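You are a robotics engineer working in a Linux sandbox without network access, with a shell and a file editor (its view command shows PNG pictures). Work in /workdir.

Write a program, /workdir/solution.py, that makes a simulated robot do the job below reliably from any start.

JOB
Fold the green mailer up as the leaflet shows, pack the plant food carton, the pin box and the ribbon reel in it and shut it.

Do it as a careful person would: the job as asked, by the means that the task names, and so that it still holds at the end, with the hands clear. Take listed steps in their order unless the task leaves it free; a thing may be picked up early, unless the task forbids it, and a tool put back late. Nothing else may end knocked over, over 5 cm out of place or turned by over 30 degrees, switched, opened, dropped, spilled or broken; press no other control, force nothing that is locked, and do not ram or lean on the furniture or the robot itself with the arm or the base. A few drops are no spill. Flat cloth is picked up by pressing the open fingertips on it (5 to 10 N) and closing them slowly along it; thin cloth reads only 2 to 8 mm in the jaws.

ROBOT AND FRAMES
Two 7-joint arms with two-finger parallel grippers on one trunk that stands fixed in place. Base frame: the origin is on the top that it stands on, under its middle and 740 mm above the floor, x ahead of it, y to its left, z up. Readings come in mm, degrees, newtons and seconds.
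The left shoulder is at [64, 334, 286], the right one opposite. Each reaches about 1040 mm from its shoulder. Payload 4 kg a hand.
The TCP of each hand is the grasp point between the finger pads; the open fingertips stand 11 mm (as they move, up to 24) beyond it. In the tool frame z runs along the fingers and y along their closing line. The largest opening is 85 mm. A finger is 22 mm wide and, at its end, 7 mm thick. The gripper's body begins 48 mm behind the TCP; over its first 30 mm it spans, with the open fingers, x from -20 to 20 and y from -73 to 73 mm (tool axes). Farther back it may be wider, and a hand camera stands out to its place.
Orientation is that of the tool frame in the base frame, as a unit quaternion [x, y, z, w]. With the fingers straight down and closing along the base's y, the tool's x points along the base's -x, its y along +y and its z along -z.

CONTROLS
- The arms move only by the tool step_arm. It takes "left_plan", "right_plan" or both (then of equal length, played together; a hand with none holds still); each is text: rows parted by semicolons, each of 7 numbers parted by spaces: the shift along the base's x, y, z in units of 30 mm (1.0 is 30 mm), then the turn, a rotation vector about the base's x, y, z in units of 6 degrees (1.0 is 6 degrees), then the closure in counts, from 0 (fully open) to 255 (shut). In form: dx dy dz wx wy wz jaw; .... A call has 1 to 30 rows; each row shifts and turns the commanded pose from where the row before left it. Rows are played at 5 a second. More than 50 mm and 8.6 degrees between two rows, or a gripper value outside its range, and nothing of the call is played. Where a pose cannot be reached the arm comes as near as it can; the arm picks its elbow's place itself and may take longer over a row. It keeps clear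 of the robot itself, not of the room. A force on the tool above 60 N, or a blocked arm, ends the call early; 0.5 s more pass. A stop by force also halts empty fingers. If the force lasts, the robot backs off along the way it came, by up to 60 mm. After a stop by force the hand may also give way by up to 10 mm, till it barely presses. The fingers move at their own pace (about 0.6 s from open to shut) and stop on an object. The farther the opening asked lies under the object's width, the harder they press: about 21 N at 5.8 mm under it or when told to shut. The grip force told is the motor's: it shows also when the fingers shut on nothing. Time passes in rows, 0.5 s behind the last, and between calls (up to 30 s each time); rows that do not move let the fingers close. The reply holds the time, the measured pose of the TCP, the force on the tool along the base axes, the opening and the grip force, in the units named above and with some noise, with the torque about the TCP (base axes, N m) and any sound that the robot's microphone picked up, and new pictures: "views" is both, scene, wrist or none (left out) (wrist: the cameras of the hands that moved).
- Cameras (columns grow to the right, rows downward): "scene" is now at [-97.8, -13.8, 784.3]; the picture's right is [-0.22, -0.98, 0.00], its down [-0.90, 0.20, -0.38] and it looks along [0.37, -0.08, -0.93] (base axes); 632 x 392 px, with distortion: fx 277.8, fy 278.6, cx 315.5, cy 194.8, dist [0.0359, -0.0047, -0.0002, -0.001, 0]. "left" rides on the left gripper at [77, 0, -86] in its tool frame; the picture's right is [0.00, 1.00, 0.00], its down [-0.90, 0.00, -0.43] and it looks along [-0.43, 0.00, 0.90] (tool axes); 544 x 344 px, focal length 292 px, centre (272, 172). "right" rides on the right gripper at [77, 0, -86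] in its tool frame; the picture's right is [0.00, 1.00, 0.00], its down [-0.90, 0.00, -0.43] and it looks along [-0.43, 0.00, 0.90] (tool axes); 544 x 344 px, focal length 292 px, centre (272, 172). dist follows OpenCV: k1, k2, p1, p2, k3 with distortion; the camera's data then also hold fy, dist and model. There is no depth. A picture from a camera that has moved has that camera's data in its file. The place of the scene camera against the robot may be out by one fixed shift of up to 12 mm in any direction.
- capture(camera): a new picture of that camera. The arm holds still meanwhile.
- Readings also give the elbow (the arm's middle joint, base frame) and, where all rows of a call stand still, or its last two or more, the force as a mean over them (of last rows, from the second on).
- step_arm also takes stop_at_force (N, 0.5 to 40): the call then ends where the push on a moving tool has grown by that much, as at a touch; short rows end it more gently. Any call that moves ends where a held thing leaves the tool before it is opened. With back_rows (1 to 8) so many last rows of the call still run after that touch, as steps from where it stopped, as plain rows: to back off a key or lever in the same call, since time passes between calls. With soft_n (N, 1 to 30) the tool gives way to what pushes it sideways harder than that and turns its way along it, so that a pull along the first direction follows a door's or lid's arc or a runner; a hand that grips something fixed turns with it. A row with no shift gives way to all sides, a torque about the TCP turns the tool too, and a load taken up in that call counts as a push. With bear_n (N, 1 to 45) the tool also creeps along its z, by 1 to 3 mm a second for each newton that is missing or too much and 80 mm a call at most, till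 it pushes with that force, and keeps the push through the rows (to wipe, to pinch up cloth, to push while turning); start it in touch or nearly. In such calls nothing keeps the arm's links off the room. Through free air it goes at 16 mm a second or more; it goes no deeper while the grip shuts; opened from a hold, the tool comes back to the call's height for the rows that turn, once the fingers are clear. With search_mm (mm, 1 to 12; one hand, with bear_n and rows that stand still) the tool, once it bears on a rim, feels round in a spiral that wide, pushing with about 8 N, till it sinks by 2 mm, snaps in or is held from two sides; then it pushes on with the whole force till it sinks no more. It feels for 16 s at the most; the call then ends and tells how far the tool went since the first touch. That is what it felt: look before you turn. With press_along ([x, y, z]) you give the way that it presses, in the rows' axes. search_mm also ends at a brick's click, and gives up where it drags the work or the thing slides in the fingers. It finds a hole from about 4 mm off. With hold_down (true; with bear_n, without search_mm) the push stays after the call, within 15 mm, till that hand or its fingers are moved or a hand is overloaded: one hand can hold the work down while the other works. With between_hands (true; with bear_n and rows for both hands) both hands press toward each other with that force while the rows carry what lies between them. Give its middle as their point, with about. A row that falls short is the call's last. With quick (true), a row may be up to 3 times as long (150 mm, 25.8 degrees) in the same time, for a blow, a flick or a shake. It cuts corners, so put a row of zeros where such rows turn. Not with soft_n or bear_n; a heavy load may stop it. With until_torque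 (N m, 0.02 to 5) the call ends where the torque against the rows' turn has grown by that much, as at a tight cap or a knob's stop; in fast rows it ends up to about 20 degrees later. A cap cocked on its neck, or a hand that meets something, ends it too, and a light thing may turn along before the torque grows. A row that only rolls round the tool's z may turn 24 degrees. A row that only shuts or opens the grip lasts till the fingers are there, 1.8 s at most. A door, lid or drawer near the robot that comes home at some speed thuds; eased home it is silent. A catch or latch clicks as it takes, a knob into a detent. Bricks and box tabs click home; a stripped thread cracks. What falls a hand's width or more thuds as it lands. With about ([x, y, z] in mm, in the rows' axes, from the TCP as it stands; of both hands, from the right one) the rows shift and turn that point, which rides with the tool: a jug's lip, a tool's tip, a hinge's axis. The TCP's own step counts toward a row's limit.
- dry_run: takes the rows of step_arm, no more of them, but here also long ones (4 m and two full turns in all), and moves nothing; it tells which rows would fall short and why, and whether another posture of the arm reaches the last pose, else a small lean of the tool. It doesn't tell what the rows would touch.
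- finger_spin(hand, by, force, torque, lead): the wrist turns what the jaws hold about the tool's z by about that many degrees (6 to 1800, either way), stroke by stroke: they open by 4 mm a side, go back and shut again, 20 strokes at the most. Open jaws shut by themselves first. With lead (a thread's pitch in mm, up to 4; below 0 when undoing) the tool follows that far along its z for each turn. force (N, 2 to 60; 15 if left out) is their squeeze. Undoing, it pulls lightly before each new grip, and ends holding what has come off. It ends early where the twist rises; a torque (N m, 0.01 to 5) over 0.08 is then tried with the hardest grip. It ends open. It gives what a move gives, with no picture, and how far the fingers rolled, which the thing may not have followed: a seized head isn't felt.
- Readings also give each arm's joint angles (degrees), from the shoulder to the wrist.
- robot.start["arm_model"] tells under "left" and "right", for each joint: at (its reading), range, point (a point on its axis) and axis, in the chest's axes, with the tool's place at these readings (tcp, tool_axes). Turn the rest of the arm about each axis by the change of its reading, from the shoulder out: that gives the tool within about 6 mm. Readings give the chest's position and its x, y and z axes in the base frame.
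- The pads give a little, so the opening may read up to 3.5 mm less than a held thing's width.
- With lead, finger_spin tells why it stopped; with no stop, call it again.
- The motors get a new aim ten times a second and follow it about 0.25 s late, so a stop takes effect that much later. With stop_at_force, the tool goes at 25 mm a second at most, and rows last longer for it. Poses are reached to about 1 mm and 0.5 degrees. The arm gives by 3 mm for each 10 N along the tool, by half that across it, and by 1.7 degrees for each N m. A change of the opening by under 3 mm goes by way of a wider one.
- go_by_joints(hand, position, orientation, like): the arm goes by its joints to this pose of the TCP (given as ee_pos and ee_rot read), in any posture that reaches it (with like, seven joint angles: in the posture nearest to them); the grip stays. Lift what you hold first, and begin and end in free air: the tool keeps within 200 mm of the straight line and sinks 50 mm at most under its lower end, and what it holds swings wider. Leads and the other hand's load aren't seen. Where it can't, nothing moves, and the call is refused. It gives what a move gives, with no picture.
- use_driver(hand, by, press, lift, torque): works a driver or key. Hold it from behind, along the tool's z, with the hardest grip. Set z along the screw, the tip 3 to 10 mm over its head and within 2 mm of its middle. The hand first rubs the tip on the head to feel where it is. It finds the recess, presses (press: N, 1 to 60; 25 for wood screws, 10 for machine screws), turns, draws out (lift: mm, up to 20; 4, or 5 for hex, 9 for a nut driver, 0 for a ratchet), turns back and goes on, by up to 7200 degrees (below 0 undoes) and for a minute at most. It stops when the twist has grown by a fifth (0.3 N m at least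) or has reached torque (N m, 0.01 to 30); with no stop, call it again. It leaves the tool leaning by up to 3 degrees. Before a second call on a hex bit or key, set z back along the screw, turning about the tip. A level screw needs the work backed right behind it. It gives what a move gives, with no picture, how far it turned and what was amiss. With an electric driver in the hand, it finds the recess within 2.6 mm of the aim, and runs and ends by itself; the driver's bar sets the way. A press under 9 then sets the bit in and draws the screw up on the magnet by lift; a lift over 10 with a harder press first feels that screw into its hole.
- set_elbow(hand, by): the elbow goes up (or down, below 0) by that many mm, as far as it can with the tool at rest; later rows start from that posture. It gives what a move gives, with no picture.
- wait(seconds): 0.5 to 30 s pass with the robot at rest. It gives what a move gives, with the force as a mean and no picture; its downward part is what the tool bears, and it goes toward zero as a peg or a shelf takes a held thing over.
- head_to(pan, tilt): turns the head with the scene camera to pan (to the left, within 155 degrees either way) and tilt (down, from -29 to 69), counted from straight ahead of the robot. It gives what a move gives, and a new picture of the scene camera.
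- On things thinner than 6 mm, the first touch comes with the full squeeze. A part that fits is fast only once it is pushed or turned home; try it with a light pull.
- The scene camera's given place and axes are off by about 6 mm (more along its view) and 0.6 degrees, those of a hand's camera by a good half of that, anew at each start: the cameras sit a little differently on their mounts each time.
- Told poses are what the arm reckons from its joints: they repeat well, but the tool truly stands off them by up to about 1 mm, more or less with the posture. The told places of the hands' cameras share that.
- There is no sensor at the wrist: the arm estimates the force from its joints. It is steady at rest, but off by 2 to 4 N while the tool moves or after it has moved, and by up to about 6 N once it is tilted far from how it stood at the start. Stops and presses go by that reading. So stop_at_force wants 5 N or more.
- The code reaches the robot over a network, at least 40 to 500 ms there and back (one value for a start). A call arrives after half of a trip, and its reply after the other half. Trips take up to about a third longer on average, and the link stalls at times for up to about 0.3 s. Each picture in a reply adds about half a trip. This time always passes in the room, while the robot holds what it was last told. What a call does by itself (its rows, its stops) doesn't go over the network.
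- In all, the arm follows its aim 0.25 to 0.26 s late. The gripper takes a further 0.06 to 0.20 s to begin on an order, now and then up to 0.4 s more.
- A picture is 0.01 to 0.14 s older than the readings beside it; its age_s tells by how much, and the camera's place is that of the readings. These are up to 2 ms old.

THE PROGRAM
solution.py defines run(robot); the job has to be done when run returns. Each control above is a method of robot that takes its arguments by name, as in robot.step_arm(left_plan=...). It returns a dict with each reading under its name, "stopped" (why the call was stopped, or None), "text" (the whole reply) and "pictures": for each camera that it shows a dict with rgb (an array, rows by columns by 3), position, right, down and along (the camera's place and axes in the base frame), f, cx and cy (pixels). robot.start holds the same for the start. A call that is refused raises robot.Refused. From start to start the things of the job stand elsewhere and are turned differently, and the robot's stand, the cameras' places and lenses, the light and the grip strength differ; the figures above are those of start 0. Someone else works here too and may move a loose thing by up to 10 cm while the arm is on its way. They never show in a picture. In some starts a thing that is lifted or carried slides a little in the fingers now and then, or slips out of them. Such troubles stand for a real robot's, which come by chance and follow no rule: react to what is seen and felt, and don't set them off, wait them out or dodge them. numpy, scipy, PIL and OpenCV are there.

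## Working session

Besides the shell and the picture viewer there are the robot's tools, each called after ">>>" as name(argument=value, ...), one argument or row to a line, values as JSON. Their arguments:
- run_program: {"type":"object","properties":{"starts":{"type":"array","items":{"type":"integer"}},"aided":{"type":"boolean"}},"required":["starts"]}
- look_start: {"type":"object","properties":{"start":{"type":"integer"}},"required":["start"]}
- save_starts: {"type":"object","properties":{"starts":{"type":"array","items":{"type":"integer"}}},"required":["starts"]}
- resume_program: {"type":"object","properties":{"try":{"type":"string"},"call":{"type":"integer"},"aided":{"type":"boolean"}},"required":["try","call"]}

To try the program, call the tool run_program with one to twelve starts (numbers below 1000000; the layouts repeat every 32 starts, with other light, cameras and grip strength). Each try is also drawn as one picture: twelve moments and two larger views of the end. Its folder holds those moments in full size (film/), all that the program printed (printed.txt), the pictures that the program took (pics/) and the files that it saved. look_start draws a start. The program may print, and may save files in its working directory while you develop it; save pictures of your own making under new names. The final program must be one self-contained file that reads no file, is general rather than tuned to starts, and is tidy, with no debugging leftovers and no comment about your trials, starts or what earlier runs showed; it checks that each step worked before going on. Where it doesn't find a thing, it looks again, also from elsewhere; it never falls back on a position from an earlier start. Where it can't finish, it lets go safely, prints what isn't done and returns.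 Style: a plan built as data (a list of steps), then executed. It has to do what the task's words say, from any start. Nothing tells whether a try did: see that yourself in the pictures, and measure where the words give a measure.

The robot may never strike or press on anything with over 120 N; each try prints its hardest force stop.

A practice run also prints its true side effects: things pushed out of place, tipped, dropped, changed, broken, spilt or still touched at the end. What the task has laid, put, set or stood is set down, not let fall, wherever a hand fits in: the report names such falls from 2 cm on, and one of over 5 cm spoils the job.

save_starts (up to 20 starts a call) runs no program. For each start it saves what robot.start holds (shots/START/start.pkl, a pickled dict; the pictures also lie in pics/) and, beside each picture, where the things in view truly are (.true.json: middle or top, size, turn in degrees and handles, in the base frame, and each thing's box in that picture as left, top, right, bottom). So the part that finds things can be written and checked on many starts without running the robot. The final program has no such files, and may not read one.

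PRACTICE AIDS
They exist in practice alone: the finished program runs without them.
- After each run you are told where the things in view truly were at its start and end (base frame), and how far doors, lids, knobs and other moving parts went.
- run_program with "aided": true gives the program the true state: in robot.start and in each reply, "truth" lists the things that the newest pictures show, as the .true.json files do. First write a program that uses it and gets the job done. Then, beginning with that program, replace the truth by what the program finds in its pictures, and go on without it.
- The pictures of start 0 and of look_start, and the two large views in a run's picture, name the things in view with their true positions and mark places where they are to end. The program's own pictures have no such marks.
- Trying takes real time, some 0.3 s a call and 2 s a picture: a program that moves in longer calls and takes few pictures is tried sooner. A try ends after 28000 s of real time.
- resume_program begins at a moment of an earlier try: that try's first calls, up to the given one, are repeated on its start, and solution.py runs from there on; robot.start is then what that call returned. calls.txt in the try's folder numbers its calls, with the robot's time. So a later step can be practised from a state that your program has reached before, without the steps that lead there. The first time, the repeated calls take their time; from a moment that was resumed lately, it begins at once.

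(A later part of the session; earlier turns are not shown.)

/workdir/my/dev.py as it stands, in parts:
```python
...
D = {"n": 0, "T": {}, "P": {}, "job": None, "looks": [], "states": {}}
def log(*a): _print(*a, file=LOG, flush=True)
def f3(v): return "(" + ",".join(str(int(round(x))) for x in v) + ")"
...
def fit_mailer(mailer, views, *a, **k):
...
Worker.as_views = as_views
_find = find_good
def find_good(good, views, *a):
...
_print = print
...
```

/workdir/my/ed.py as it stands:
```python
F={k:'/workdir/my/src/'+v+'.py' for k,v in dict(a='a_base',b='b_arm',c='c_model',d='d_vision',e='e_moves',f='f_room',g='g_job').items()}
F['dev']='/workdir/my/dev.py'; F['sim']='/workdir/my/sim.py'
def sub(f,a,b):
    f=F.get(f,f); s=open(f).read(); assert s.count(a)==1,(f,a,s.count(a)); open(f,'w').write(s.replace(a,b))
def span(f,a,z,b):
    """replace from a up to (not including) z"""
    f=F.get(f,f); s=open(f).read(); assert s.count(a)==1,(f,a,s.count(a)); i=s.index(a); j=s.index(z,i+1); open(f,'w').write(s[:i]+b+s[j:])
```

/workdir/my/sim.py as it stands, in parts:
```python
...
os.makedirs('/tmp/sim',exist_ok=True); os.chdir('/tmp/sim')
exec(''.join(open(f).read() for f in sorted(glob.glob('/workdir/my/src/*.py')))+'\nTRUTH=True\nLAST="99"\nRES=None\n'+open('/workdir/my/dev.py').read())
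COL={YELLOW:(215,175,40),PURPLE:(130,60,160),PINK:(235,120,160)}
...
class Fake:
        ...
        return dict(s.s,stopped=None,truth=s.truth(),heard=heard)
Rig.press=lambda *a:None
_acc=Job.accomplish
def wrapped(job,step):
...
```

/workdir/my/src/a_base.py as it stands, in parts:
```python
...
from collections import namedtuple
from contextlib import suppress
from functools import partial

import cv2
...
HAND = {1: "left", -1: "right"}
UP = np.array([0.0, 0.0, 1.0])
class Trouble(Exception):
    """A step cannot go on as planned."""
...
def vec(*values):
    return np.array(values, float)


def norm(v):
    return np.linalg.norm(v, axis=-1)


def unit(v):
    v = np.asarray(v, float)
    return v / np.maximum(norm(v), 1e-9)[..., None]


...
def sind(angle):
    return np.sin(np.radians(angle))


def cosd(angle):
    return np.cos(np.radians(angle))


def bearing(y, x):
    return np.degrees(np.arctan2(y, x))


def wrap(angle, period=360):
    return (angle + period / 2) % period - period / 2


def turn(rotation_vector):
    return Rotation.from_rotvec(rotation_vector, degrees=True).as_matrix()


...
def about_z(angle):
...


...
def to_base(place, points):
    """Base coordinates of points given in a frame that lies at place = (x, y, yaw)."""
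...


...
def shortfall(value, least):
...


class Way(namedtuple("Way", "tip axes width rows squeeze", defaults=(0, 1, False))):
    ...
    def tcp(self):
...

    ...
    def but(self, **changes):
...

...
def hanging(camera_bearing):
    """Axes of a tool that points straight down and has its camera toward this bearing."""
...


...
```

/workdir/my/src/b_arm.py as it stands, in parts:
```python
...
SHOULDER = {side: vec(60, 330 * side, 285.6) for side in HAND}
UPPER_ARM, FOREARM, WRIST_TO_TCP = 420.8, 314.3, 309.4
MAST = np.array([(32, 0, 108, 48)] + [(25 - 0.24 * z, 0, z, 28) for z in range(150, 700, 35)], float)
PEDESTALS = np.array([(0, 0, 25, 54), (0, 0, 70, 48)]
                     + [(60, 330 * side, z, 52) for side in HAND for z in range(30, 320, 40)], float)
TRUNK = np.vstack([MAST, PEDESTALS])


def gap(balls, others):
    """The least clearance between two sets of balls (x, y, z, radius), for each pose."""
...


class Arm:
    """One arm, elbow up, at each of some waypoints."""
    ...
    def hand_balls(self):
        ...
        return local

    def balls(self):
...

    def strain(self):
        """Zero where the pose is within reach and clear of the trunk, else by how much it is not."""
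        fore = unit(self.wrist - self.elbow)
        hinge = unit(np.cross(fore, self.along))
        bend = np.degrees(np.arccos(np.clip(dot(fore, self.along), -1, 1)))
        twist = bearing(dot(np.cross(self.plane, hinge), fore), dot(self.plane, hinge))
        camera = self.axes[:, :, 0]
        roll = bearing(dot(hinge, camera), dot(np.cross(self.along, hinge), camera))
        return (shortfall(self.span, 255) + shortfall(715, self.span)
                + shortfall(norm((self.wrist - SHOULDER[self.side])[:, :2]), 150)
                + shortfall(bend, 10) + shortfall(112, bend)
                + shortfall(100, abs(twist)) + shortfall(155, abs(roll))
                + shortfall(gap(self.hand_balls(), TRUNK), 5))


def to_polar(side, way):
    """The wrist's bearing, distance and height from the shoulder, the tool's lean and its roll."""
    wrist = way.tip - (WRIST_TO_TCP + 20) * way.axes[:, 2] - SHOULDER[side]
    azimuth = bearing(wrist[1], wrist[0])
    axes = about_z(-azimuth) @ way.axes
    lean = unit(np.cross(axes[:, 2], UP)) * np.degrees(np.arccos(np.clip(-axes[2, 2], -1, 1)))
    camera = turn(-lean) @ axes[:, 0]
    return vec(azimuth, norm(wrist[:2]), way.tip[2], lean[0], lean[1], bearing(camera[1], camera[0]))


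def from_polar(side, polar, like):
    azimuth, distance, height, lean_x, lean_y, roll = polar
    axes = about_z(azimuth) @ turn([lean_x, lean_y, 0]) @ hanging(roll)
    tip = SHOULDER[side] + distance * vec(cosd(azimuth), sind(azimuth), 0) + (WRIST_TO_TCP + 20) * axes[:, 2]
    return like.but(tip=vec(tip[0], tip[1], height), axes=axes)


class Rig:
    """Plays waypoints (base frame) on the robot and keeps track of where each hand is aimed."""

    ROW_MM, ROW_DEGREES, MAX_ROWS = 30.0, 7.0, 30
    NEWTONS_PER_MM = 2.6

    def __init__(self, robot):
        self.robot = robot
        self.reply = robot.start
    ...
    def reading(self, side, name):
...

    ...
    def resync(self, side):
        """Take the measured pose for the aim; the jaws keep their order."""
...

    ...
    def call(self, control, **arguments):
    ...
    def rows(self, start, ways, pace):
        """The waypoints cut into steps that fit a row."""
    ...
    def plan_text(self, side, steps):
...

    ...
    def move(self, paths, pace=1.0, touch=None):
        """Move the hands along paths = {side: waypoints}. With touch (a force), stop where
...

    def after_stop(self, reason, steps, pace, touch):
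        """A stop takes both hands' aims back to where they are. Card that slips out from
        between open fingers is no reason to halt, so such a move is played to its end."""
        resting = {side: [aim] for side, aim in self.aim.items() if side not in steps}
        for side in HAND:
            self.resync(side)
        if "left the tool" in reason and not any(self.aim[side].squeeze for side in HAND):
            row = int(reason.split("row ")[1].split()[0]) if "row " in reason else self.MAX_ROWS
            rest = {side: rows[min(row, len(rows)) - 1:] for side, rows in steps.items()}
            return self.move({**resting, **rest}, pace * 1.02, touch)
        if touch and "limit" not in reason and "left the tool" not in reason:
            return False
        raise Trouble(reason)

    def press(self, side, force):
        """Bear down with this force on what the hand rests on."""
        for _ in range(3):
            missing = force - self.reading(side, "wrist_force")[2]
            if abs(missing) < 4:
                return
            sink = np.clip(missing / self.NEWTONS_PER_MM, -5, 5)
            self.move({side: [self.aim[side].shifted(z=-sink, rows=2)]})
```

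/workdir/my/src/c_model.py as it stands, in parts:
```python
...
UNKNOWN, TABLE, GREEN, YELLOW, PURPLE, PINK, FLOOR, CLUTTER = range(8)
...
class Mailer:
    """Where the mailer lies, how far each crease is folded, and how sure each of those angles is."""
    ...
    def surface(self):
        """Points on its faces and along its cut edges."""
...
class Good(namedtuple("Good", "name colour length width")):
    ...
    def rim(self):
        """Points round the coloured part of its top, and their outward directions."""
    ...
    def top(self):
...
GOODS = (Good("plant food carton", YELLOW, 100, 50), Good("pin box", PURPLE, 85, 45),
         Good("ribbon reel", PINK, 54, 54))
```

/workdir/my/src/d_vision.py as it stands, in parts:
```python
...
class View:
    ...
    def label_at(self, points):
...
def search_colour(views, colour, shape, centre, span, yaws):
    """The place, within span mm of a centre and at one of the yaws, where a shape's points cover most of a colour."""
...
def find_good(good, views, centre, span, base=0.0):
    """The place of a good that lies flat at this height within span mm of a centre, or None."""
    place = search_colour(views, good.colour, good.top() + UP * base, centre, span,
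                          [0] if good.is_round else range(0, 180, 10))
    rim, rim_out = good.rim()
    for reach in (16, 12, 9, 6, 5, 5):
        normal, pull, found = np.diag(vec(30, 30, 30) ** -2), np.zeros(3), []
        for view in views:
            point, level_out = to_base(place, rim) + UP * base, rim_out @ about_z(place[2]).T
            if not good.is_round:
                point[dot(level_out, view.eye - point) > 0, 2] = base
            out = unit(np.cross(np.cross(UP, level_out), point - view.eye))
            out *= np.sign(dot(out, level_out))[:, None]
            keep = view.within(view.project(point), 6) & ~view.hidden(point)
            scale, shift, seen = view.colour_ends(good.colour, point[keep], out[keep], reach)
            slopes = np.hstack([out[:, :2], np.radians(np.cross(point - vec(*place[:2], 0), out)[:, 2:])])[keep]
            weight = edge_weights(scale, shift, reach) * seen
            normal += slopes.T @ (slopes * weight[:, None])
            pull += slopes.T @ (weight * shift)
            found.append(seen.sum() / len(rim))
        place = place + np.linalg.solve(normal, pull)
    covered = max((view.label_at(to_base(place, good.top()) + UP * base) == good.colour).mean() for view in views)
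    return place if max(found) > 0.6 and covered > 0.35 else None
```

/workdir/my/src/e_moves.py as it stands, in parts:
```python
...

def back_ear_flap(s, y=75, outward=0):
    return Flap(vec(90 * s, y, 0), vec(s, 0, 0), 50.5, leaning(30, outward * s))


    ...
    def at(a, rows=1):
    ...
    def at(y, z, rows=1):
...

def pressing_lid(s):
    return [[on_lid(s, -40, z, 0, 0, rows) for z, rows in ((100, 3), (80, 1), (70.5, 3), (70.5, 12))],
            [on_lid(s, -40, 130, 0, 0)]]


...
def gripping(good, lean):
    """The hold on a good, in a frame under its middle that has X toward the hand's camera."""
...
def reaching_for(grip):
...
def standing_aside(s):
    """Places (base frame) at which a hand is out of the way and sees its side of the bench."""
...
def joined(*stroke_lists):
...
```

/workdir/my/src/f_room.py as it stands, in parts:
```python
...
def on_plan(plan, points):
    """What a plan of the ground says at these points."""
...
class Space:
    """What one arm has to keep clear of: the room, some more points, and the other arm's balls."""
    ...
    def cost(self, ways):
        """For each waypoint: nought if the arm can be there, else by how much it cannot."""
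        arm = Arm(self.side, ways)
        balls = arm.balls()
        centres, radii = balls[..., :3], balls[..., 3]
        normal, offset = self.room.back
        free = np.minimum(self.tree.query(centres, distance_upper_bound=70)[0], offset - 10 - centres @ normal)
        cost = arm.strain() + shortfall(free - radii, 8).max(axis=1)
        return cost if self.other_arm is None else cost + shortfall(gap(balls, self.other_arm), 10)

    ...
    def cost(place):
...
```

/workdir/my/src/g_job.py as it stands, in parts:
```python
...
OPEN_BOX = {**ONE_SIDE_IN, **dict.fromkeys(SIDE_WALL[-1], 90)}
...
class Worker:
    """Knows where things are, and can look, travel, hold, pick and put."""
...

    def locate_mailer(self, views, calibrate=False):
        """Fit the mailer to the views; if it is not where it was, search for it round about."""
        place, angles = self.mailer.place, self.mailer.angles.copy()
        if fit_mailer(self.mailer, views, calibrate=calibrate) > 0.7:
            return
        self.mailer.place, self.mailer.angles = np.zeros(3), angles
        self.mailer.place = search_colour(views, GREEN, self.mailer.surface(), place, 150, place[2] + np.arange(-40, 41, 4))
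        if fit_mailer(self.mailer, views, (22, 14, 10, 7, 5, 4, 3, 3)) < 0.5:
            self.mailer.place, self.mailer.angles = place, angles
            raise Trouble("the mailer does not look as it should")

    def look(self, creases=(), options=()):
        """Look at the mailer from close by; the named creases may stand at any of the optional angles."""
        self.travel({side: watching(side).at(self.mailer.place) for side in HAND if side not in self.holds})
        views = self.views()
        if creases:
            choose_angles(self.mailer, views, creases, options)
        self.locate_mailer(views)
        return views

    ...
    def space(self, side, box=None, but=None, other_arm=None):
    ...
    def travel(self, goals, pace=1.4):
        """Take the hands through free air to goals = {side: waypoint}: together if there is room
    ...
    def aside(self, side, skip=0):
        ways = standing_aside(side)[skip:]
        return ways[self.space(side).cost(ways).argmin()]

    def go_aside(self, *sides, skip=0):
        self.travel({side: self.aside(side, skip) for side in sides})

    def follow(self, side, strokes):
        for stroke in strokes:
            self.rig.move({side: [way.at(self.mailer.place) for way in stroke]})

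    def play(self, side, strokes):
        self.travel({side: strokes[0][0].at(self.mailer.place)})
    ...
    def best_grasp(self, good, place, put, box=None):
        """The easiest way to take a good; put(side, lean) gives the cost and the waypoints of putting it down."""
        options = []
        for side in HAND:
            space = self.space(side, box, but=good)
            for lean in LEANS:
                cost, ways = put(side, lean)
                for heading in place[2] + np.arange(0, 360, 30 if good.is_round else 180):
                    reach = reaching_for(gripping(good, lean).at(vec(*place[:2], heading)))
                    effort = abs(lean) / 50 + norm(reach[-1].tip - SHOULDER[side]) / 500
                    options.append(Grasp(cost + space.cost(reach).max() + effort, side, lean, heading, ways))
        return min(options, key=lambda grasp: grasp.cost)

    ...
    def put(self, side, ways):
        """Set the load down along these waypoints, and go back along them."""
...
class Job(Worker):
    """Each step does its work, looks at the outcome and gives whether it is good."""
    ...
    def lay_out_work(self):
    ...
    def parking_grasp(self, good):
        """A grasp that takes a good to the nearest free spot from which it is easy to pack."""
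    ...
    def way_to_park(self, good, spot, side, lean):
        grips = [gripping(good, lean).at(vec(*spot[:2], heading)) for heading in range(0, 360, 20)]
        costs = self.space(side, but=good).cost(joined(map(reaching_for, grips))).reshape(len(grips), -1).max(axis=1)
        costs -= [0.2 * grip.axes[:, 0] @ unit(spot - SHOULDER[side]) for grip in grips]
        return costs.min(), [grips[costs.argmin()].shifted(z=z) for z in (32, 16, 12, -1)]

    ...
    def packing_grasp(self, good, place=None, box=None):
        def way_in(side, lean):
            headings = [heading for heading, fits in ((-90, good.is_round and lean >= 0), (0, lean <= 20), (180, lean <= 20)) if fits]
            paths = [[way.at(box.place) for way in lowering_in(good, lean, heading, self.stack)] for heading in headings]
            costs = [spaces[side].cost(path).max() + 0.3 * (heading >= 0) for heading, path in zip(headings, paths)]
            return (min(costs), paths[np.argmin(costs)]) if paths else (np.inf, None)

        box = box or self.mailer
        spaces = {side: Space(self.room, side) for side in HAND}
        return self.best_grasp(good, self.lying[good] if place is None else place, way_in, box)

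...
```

```bash
cd /workdir && python3 - <<'E'
import sys; sys.path.insert(0,'/workdir/my')
from ed import *
# ---- arm model
sub('b','''                + shortfall(gap(self.hand_balls(), TRUNK), 5))''','''                + shortfall(gap(self.balls()[:, :-11], np.vstack([TRUNK, UPPER_ARM_ROOM[-self.side]])), 10))''')
sub('b','''TRUNK = np.vstack([MAST, PEDESTALS])
''','''TRUNK = np.vstack([MAST, PEDESTALS])
UPPER_ARM_ROOM = {side: np.array([(60, 330 * side, z, 66) for z in range(290, 460, 40)], float) for side in HAND}
''')
span('b','def to_polar','class Rig','''def to_polar(side, way):
    """The wrist's bearing and distance from the shoulder, the tip's height, the tool's lean and its roll."""
    wrist = way.tip - (WRIST_TO_TCP + 20) * way.axes[:, 2] - SHOULDER[side]
    azimuth = bearing(wrist[1], wrist[0])
    lean = unit(np.cross(way.axes[:, 2], UP)) * np.degrees(np.arccos(np.clip(-way.axes[2, 2], -1, 1)))
    heading = bearing(*(turn(-lean) @ way.axes)[1::-1, 0])
    return vec(azimuth, norm(wrist[:2]), way.tip[2], *(lean @ about_z(heading))[:2], wrap(heading - azimuth))


def from_polar(side, polar, like):
    azimuth, distance, height, lean_x, lean_y, roll = polar
    axes = about_z(azimuth + roll) @ turn([lean_x, lean_y, 0]) @ hanging(0)
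    tip = SHOULDER[side] + distance * vec(cosd(azimuth), sind(azimuth), 0) + (WRIST_TO_TCP + 20) * axes[:, 2]
    return like.but(tip=vec(tip[0], tip[1], height), axes=axes)


''')
span('b','    def after_stop','    def press','''    def after_stop(self, reason, steps, pace, touch):
        """A stop takes both hands' aims back to where they are. Card that slips out from
        between open fingers is no reason to halt, so such a move is played to its end."""
        resting = {side: [aim] for side, aim in self.aim.items() if side not in steps}
        for side in HAND:
            self.resync(side)
        if "left the tool" in reason and not any(self.aim[side].squeeze for side in HAND):
            row = int(reason.split("row ")[1].split()[0]) if "row " in reason else self.MAX_ROWS
            return self.move({**resting, **{side: rows[row:] or rows[-1:] for side, rows in steps.items()}}, pace, touch)
        if touch and "as was asked" in reason:
            return False
        raise Trouble(reason)

    def can_reach(self, side, ways):
        """Whether the robot itself finds that the hand can go along these waypoints."""
        some = [ways[n] for n in np.unique(np.linspace(0, len(ways) - 1, self.MAX_ROWS).round()).astype(int)]
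        return "fall short" not in self.call("dry_run", **{f"{HAND[side]}_plan": self.plan_text(side, some)})["text"]

    def raise_elbow(self, side):
        """Bring an elbow that has strayed back over the line from the shoulder to the wrist."""
        aim = self.aim[side]
        if norm(self.reading(side, "elbow") - Arm(side, [aim]).elbow[0]) > 35:
            like = self.reading(side, "joint angles")
            azimuth, *_, roll = to_polar(side, aim)
            like[::2] = -side * vec(azimuth, 0, 0, roll)
            with suppress(Trouble):
                self.call("go_by_joints", hand=HAND[side], position=aim.tcp.tolist(), like=like.tolist(),
                          orientation=Rotation.from_matrix(aim.axes).as_quat().tolist())
            self.resync(side)

''')
sub('f','shortfall(gap(balls, self.other_arm), 10)','shortfall(gap(balls, self.other_arm), 15)')
sub('e','def back_ear_flap(s, y=75, outward=0):','def back_ear_flap(s, y=79, outward=0):')
sub('d','''    covered = max((view.label_at(to_base(place, good.top()) + UP * base) == good.colour).mean() for view in views)
    return place if max(found) > 0.6 and covered > 0.35 else None
''','''    return place if max(found) > 0.6 and coverage(good, views, place, base) > 0.35 else None


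def coverage(good, views, place, base=0.0):
    """The share of a good's top that shows its colour, if it lies at this place."""
    return max((view.label_at(to_base(place, good.top()) + UP * base) == good.colour).mean() for view in views)
''')
# ---- worker
span('g','    def locate_mailer','    def look(self','''    def locate_mailer(self, views):
        """Fit the mailer to the views; if it is not where it was, search for it round about."""
        here, elsewhere = deepcopy(self.mailer), deepcopy(self.mailer)
        fits = [(fit_mailer(here, views), here)]
        if fits[0][0] < 0.72:
            place, elsewhere.place = elsewhere.place, np.zeros(3)
            yaws = place[2] + np.arange(-40, 41, 4)
            elsewhere.place = search_colour(views, GREEN, elsewhere.surface(), place, 150, yaws)
            fits.append((fit_mailer(elsewhere, views, (22, 14, 10, 7, 5, 4, 3, 3)), elsewhere))
        share, best = max(fits, key=lambda fit: fit[0])
        if share < 0.5:
            raise Trouble("the mailer does not look as it should")
        self.mailer = best

''')
sub('a','from contextlib import suppress\n','from contextlib import suppress\nfrom copy import deepcopy\n')
sub('g','''        self.travel({side: self.aside(side, skip) for side in sides})
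''','''        self.travel({side: self.aside(side, skip) for side in sides})
        for side in sides:
            self.rig.raise_elbow(side)

    def arm_aside(self, side):
        return Arm(side, [self.aside(side)]).balls()[0]
''')
sub('g','space = self.space(side, box, but=good)\n','space = self.space(side, box, good, self.arm_aside(-side))\n')
sub('g','costs = self.space(side, but=good).cost(joined(map(reaching_for, grips))).reshape(len(grips), -1).max(axis=1)','''space = self.space(side, None, good, self.arm_aside(-side))
        costs = space.cost(joined(map(reaching_for, grips))).reshape(len(grips), -1).max(axis=1)''')
sub('g','spaces = {side: Space(self.room, side) for side in HAND}\n        return self.best','spaces = {side: Space(self.room, side, (), self.arm_aside(-side)) for side in HAND}\n        return self.best')
sub('g','''        ways = standing_aside(side)[skip:]
        return ways[self.space(side).cost(ways).argmin()]''','''        ways = standing_aside(side)[skip:]
        return ways[Space(self.room, side).cost(ways).argmin()]''')
sub('sim',"Rig.press=lambda *a:None","Rig.press=lambda *a:None\nRig.can_reach=lambda *a:True")
sub('dev','''_find = find_good''','''_tr = Worker.close_on
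def close_on(self, good, side, grip):
    log("  GRASP", good.name, HAND[side], f3(grip.tip), f3(to_polar(side, grip))); return _tr(self, good, side, grip)
Worker.close_on = close_on
_find = find_good''')
E
cat > my/t7.py <<'E'
"""grasp costs in all layouts (no motion)"""
import sys; A=sys.argv[1:]; sys.argv=sys.argv[:1]; __name__='x'
exec(open('/workdir/my/sim.py').read())
for st in map(int,A):
    f=Fake(st); job=D['job']=Job(f); job.room=f.room; job.mailer=f.m; job.lying={g:p for g,(p,z) in f.g.items()}; job.lay_out_work()
    box=Mailer(job.stations['packing'],OPEN_BOX); o=f"{st} "+" ".join(f3(p) for p in job.stations.values())
    for good in sorted(GOODS, key=lambda good: -on_plan(job.busy, job.lying[good])):
        p=job.lying[good]; g=job.packing_grasp(good,p,box)
        if on_plan(job.busy, to_base(p, good.rim()[0])).min() < 30 or g.cost>4:
            g=job.parking_grasp(good); d=g.put[-1]; job.lying[good]=vec(*d.tip[:2],bearing(d.axes[1,0],d.axes[0,0]))
            pc=job.space(g.side,None,good,job.arm_aside(-g.side)).cost(reaching_for(gripping(good,g.lean).at(vec(*p[:2],g.bearing)))).max()
            o+=f" | {good.name[:3]} {f3(p)}>{f3(d.tip[:2])} {HAND[g.side][0]}{g.lean} c{g.cost:.0f}"+(f" PICK{pc:.0f}" if pc>1 else "")
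    _print(o,flush=True)
E
export OMP_NUM_THREADS=1; (python3 my/t7.py $(seq 0 15) > /tmp/o1.txt 2>&1 & python3 my/t7.py $(seq 16 31) > /tmp/o2.txt 2>&1; wait); cat /tmp/o1.txt /tmp/o2.txt | sed 's/(210,0,90) (308,-139,90) (240,32,90)/=/'
```

```text
0 = | rib (144,170,125)>(340,260) l20 c5 | pin (308,91,-49)>(100,-610) r10 c15
1 = | rib (253,281,44)>(340,290) l10 c3 | pin (329,94,-80)>(340,410) l0 c7
2 = | rib (217,263,122)>(340,260) l20 c4 | pla (264,-346,118)>(250,-490) r20 c7
3 (202,0,90) (308,-139,90) (240,32,90) | rib (22,128,-20)>(280,320) r0 c13 | pin (266,106,-128)>(280,-580) r0 c14
4 = | pin (16,-197,-39)>(460,-130) l0 c10 | rib (221,-61,-45)>(430,-340) r0 c7
5 (210,24,84) (308,-139,90) (240,32,90) | rib (154,202,-60)>(340,320) l20 c6 | pin (91,104,81)>(100,-610) r10 c14
6 = | pin (348,-404,152)>(340,-460) r0 c3 | pla (53,168,-6)>(340,290) r0 c7 | rib (233,-358,-30)>(250,-550) r20 c5
7 = | pin (125,-137,157)>(460,-160) l0 c8 | rib (326,-139,-125)>(490,-40) r0 c5
8 = | pin (198,-422,-63)>(280,-490) r20 c4 | pla (177,154,-5)>(340,290) l20 c6
9 = | pla (260,-382,-154)>(100,-580) r20 c9
10 = | pin (138,-167,-108)>(460,-160) r20 c8 | rib (288,-129,87)>(460,-280) r0 c5
11 = | pla (301,16,66)>(460,80) l0 c5
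12 = | rib (397,261,-141)>(400,380) l0 c4 | pla (259,-309,-102)>(250,-490) r20 c8
13 (214,0,90) (308,-139,90) (240,32,90) | pin (234,349,159)>(340,410) l20 c4 | pla (280,-257,113)>(310,-490) r20 c6
14 = | pin (126,-207,-147)>(310,-460) r30 c8 | rib (279,-46,-79)>(460,-250) r0 c6
15 = | pin (36,-164,8)>(460,-160) l0 c9 | rib (215,-169,179)>(460,-280) r10 c6
16 (226,-8,93) (308,-139,90) (240,32,90) | pla (181,-430,-157)>(280,-490) r30 c5 | pin (182,142,-27)>(340,290) l10 c6
17 = | rib (292,-12,-77)>(460,-130) r0 c5 | pin (127,-145,154)>(460,-250) l-12 c8
18 (214,8,88) (308,-139,90) (240,32,90) | rib (148,205,-44)>(340,290) l20 c5 | pin (335,81,-29)>(130,-610) r0 c14
19 = | pin (245,139,158)>(280,320) l10 c11
20 = | pla (299,421,167)>(310,470) l10 c3 | rib (94,-125,112)>(460,-130) r10 c8 | pin (211,-168,-125)>(460,-250) r10 c6
21 (238,-60,84) (308,-139,90) (240,32,90) | rib (518,-433,64)>(520,-460) r0 c2 | pla (138,-96,14)>(430,200) l0 c9
22 = | pin (327,-341,-59)>(340,-460) r10 c4 | pla (150,164,-127)>(340,290) l20 c6
23 (238,-116,117) (312,-143,92) (240,32,90) | rib (38,94,107)>(310,200) r38 c27 PICK20 | pin (242,74,-21)>(310,320) r0 c9
24 = | rib (335,-197,70)>(460,-220) r0 c4 | pin (155,-216,10)>(310,-460) r30 c7
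25 = | rib (75,231,146)>(280,500) l30 c8 | pla (134,-206,102)>(160,590) l-12 c16
26 (190,-60,95) (292,-127,103) (240,32,90) | rib (521,-448,144)>(580,-400) r0 c4 | pla (15,-127,-122)>(400,170) l0 c10
27 (234,0,90) (308,-139,90) (240,32,90) | rib (133,195,179)>(370,260) l20 c6 | pla (298,-399,116)>(310,-490) r10 c3
28 = | rib (267,-32,157)>(460,-160) r0 c6 | pin (129,-150,172)>(460,-280) r30 c8
29 (194,-4,87) (296,-127,95) (240,32,90) | pin (43,-536,177)>(70,-610) r30 c4 | rib (322,-419,-155)>(310,-460) r10 c3 | pla (60,176,-59)>(340,290) l20 c7
30 = | pin (207,148,-52)>(340,290) l10 c5 | rib (109,88,-85)>(340,410) l10 c8
31 (222,0,92) (308,-139,90) (240,32,90) | pla (261,-443,42)>(310,-490) r10 c3 | pin (351,204,-158)>(310,440) l10 c6 | rib (183,228,83)>(340,290) l20 c5
```

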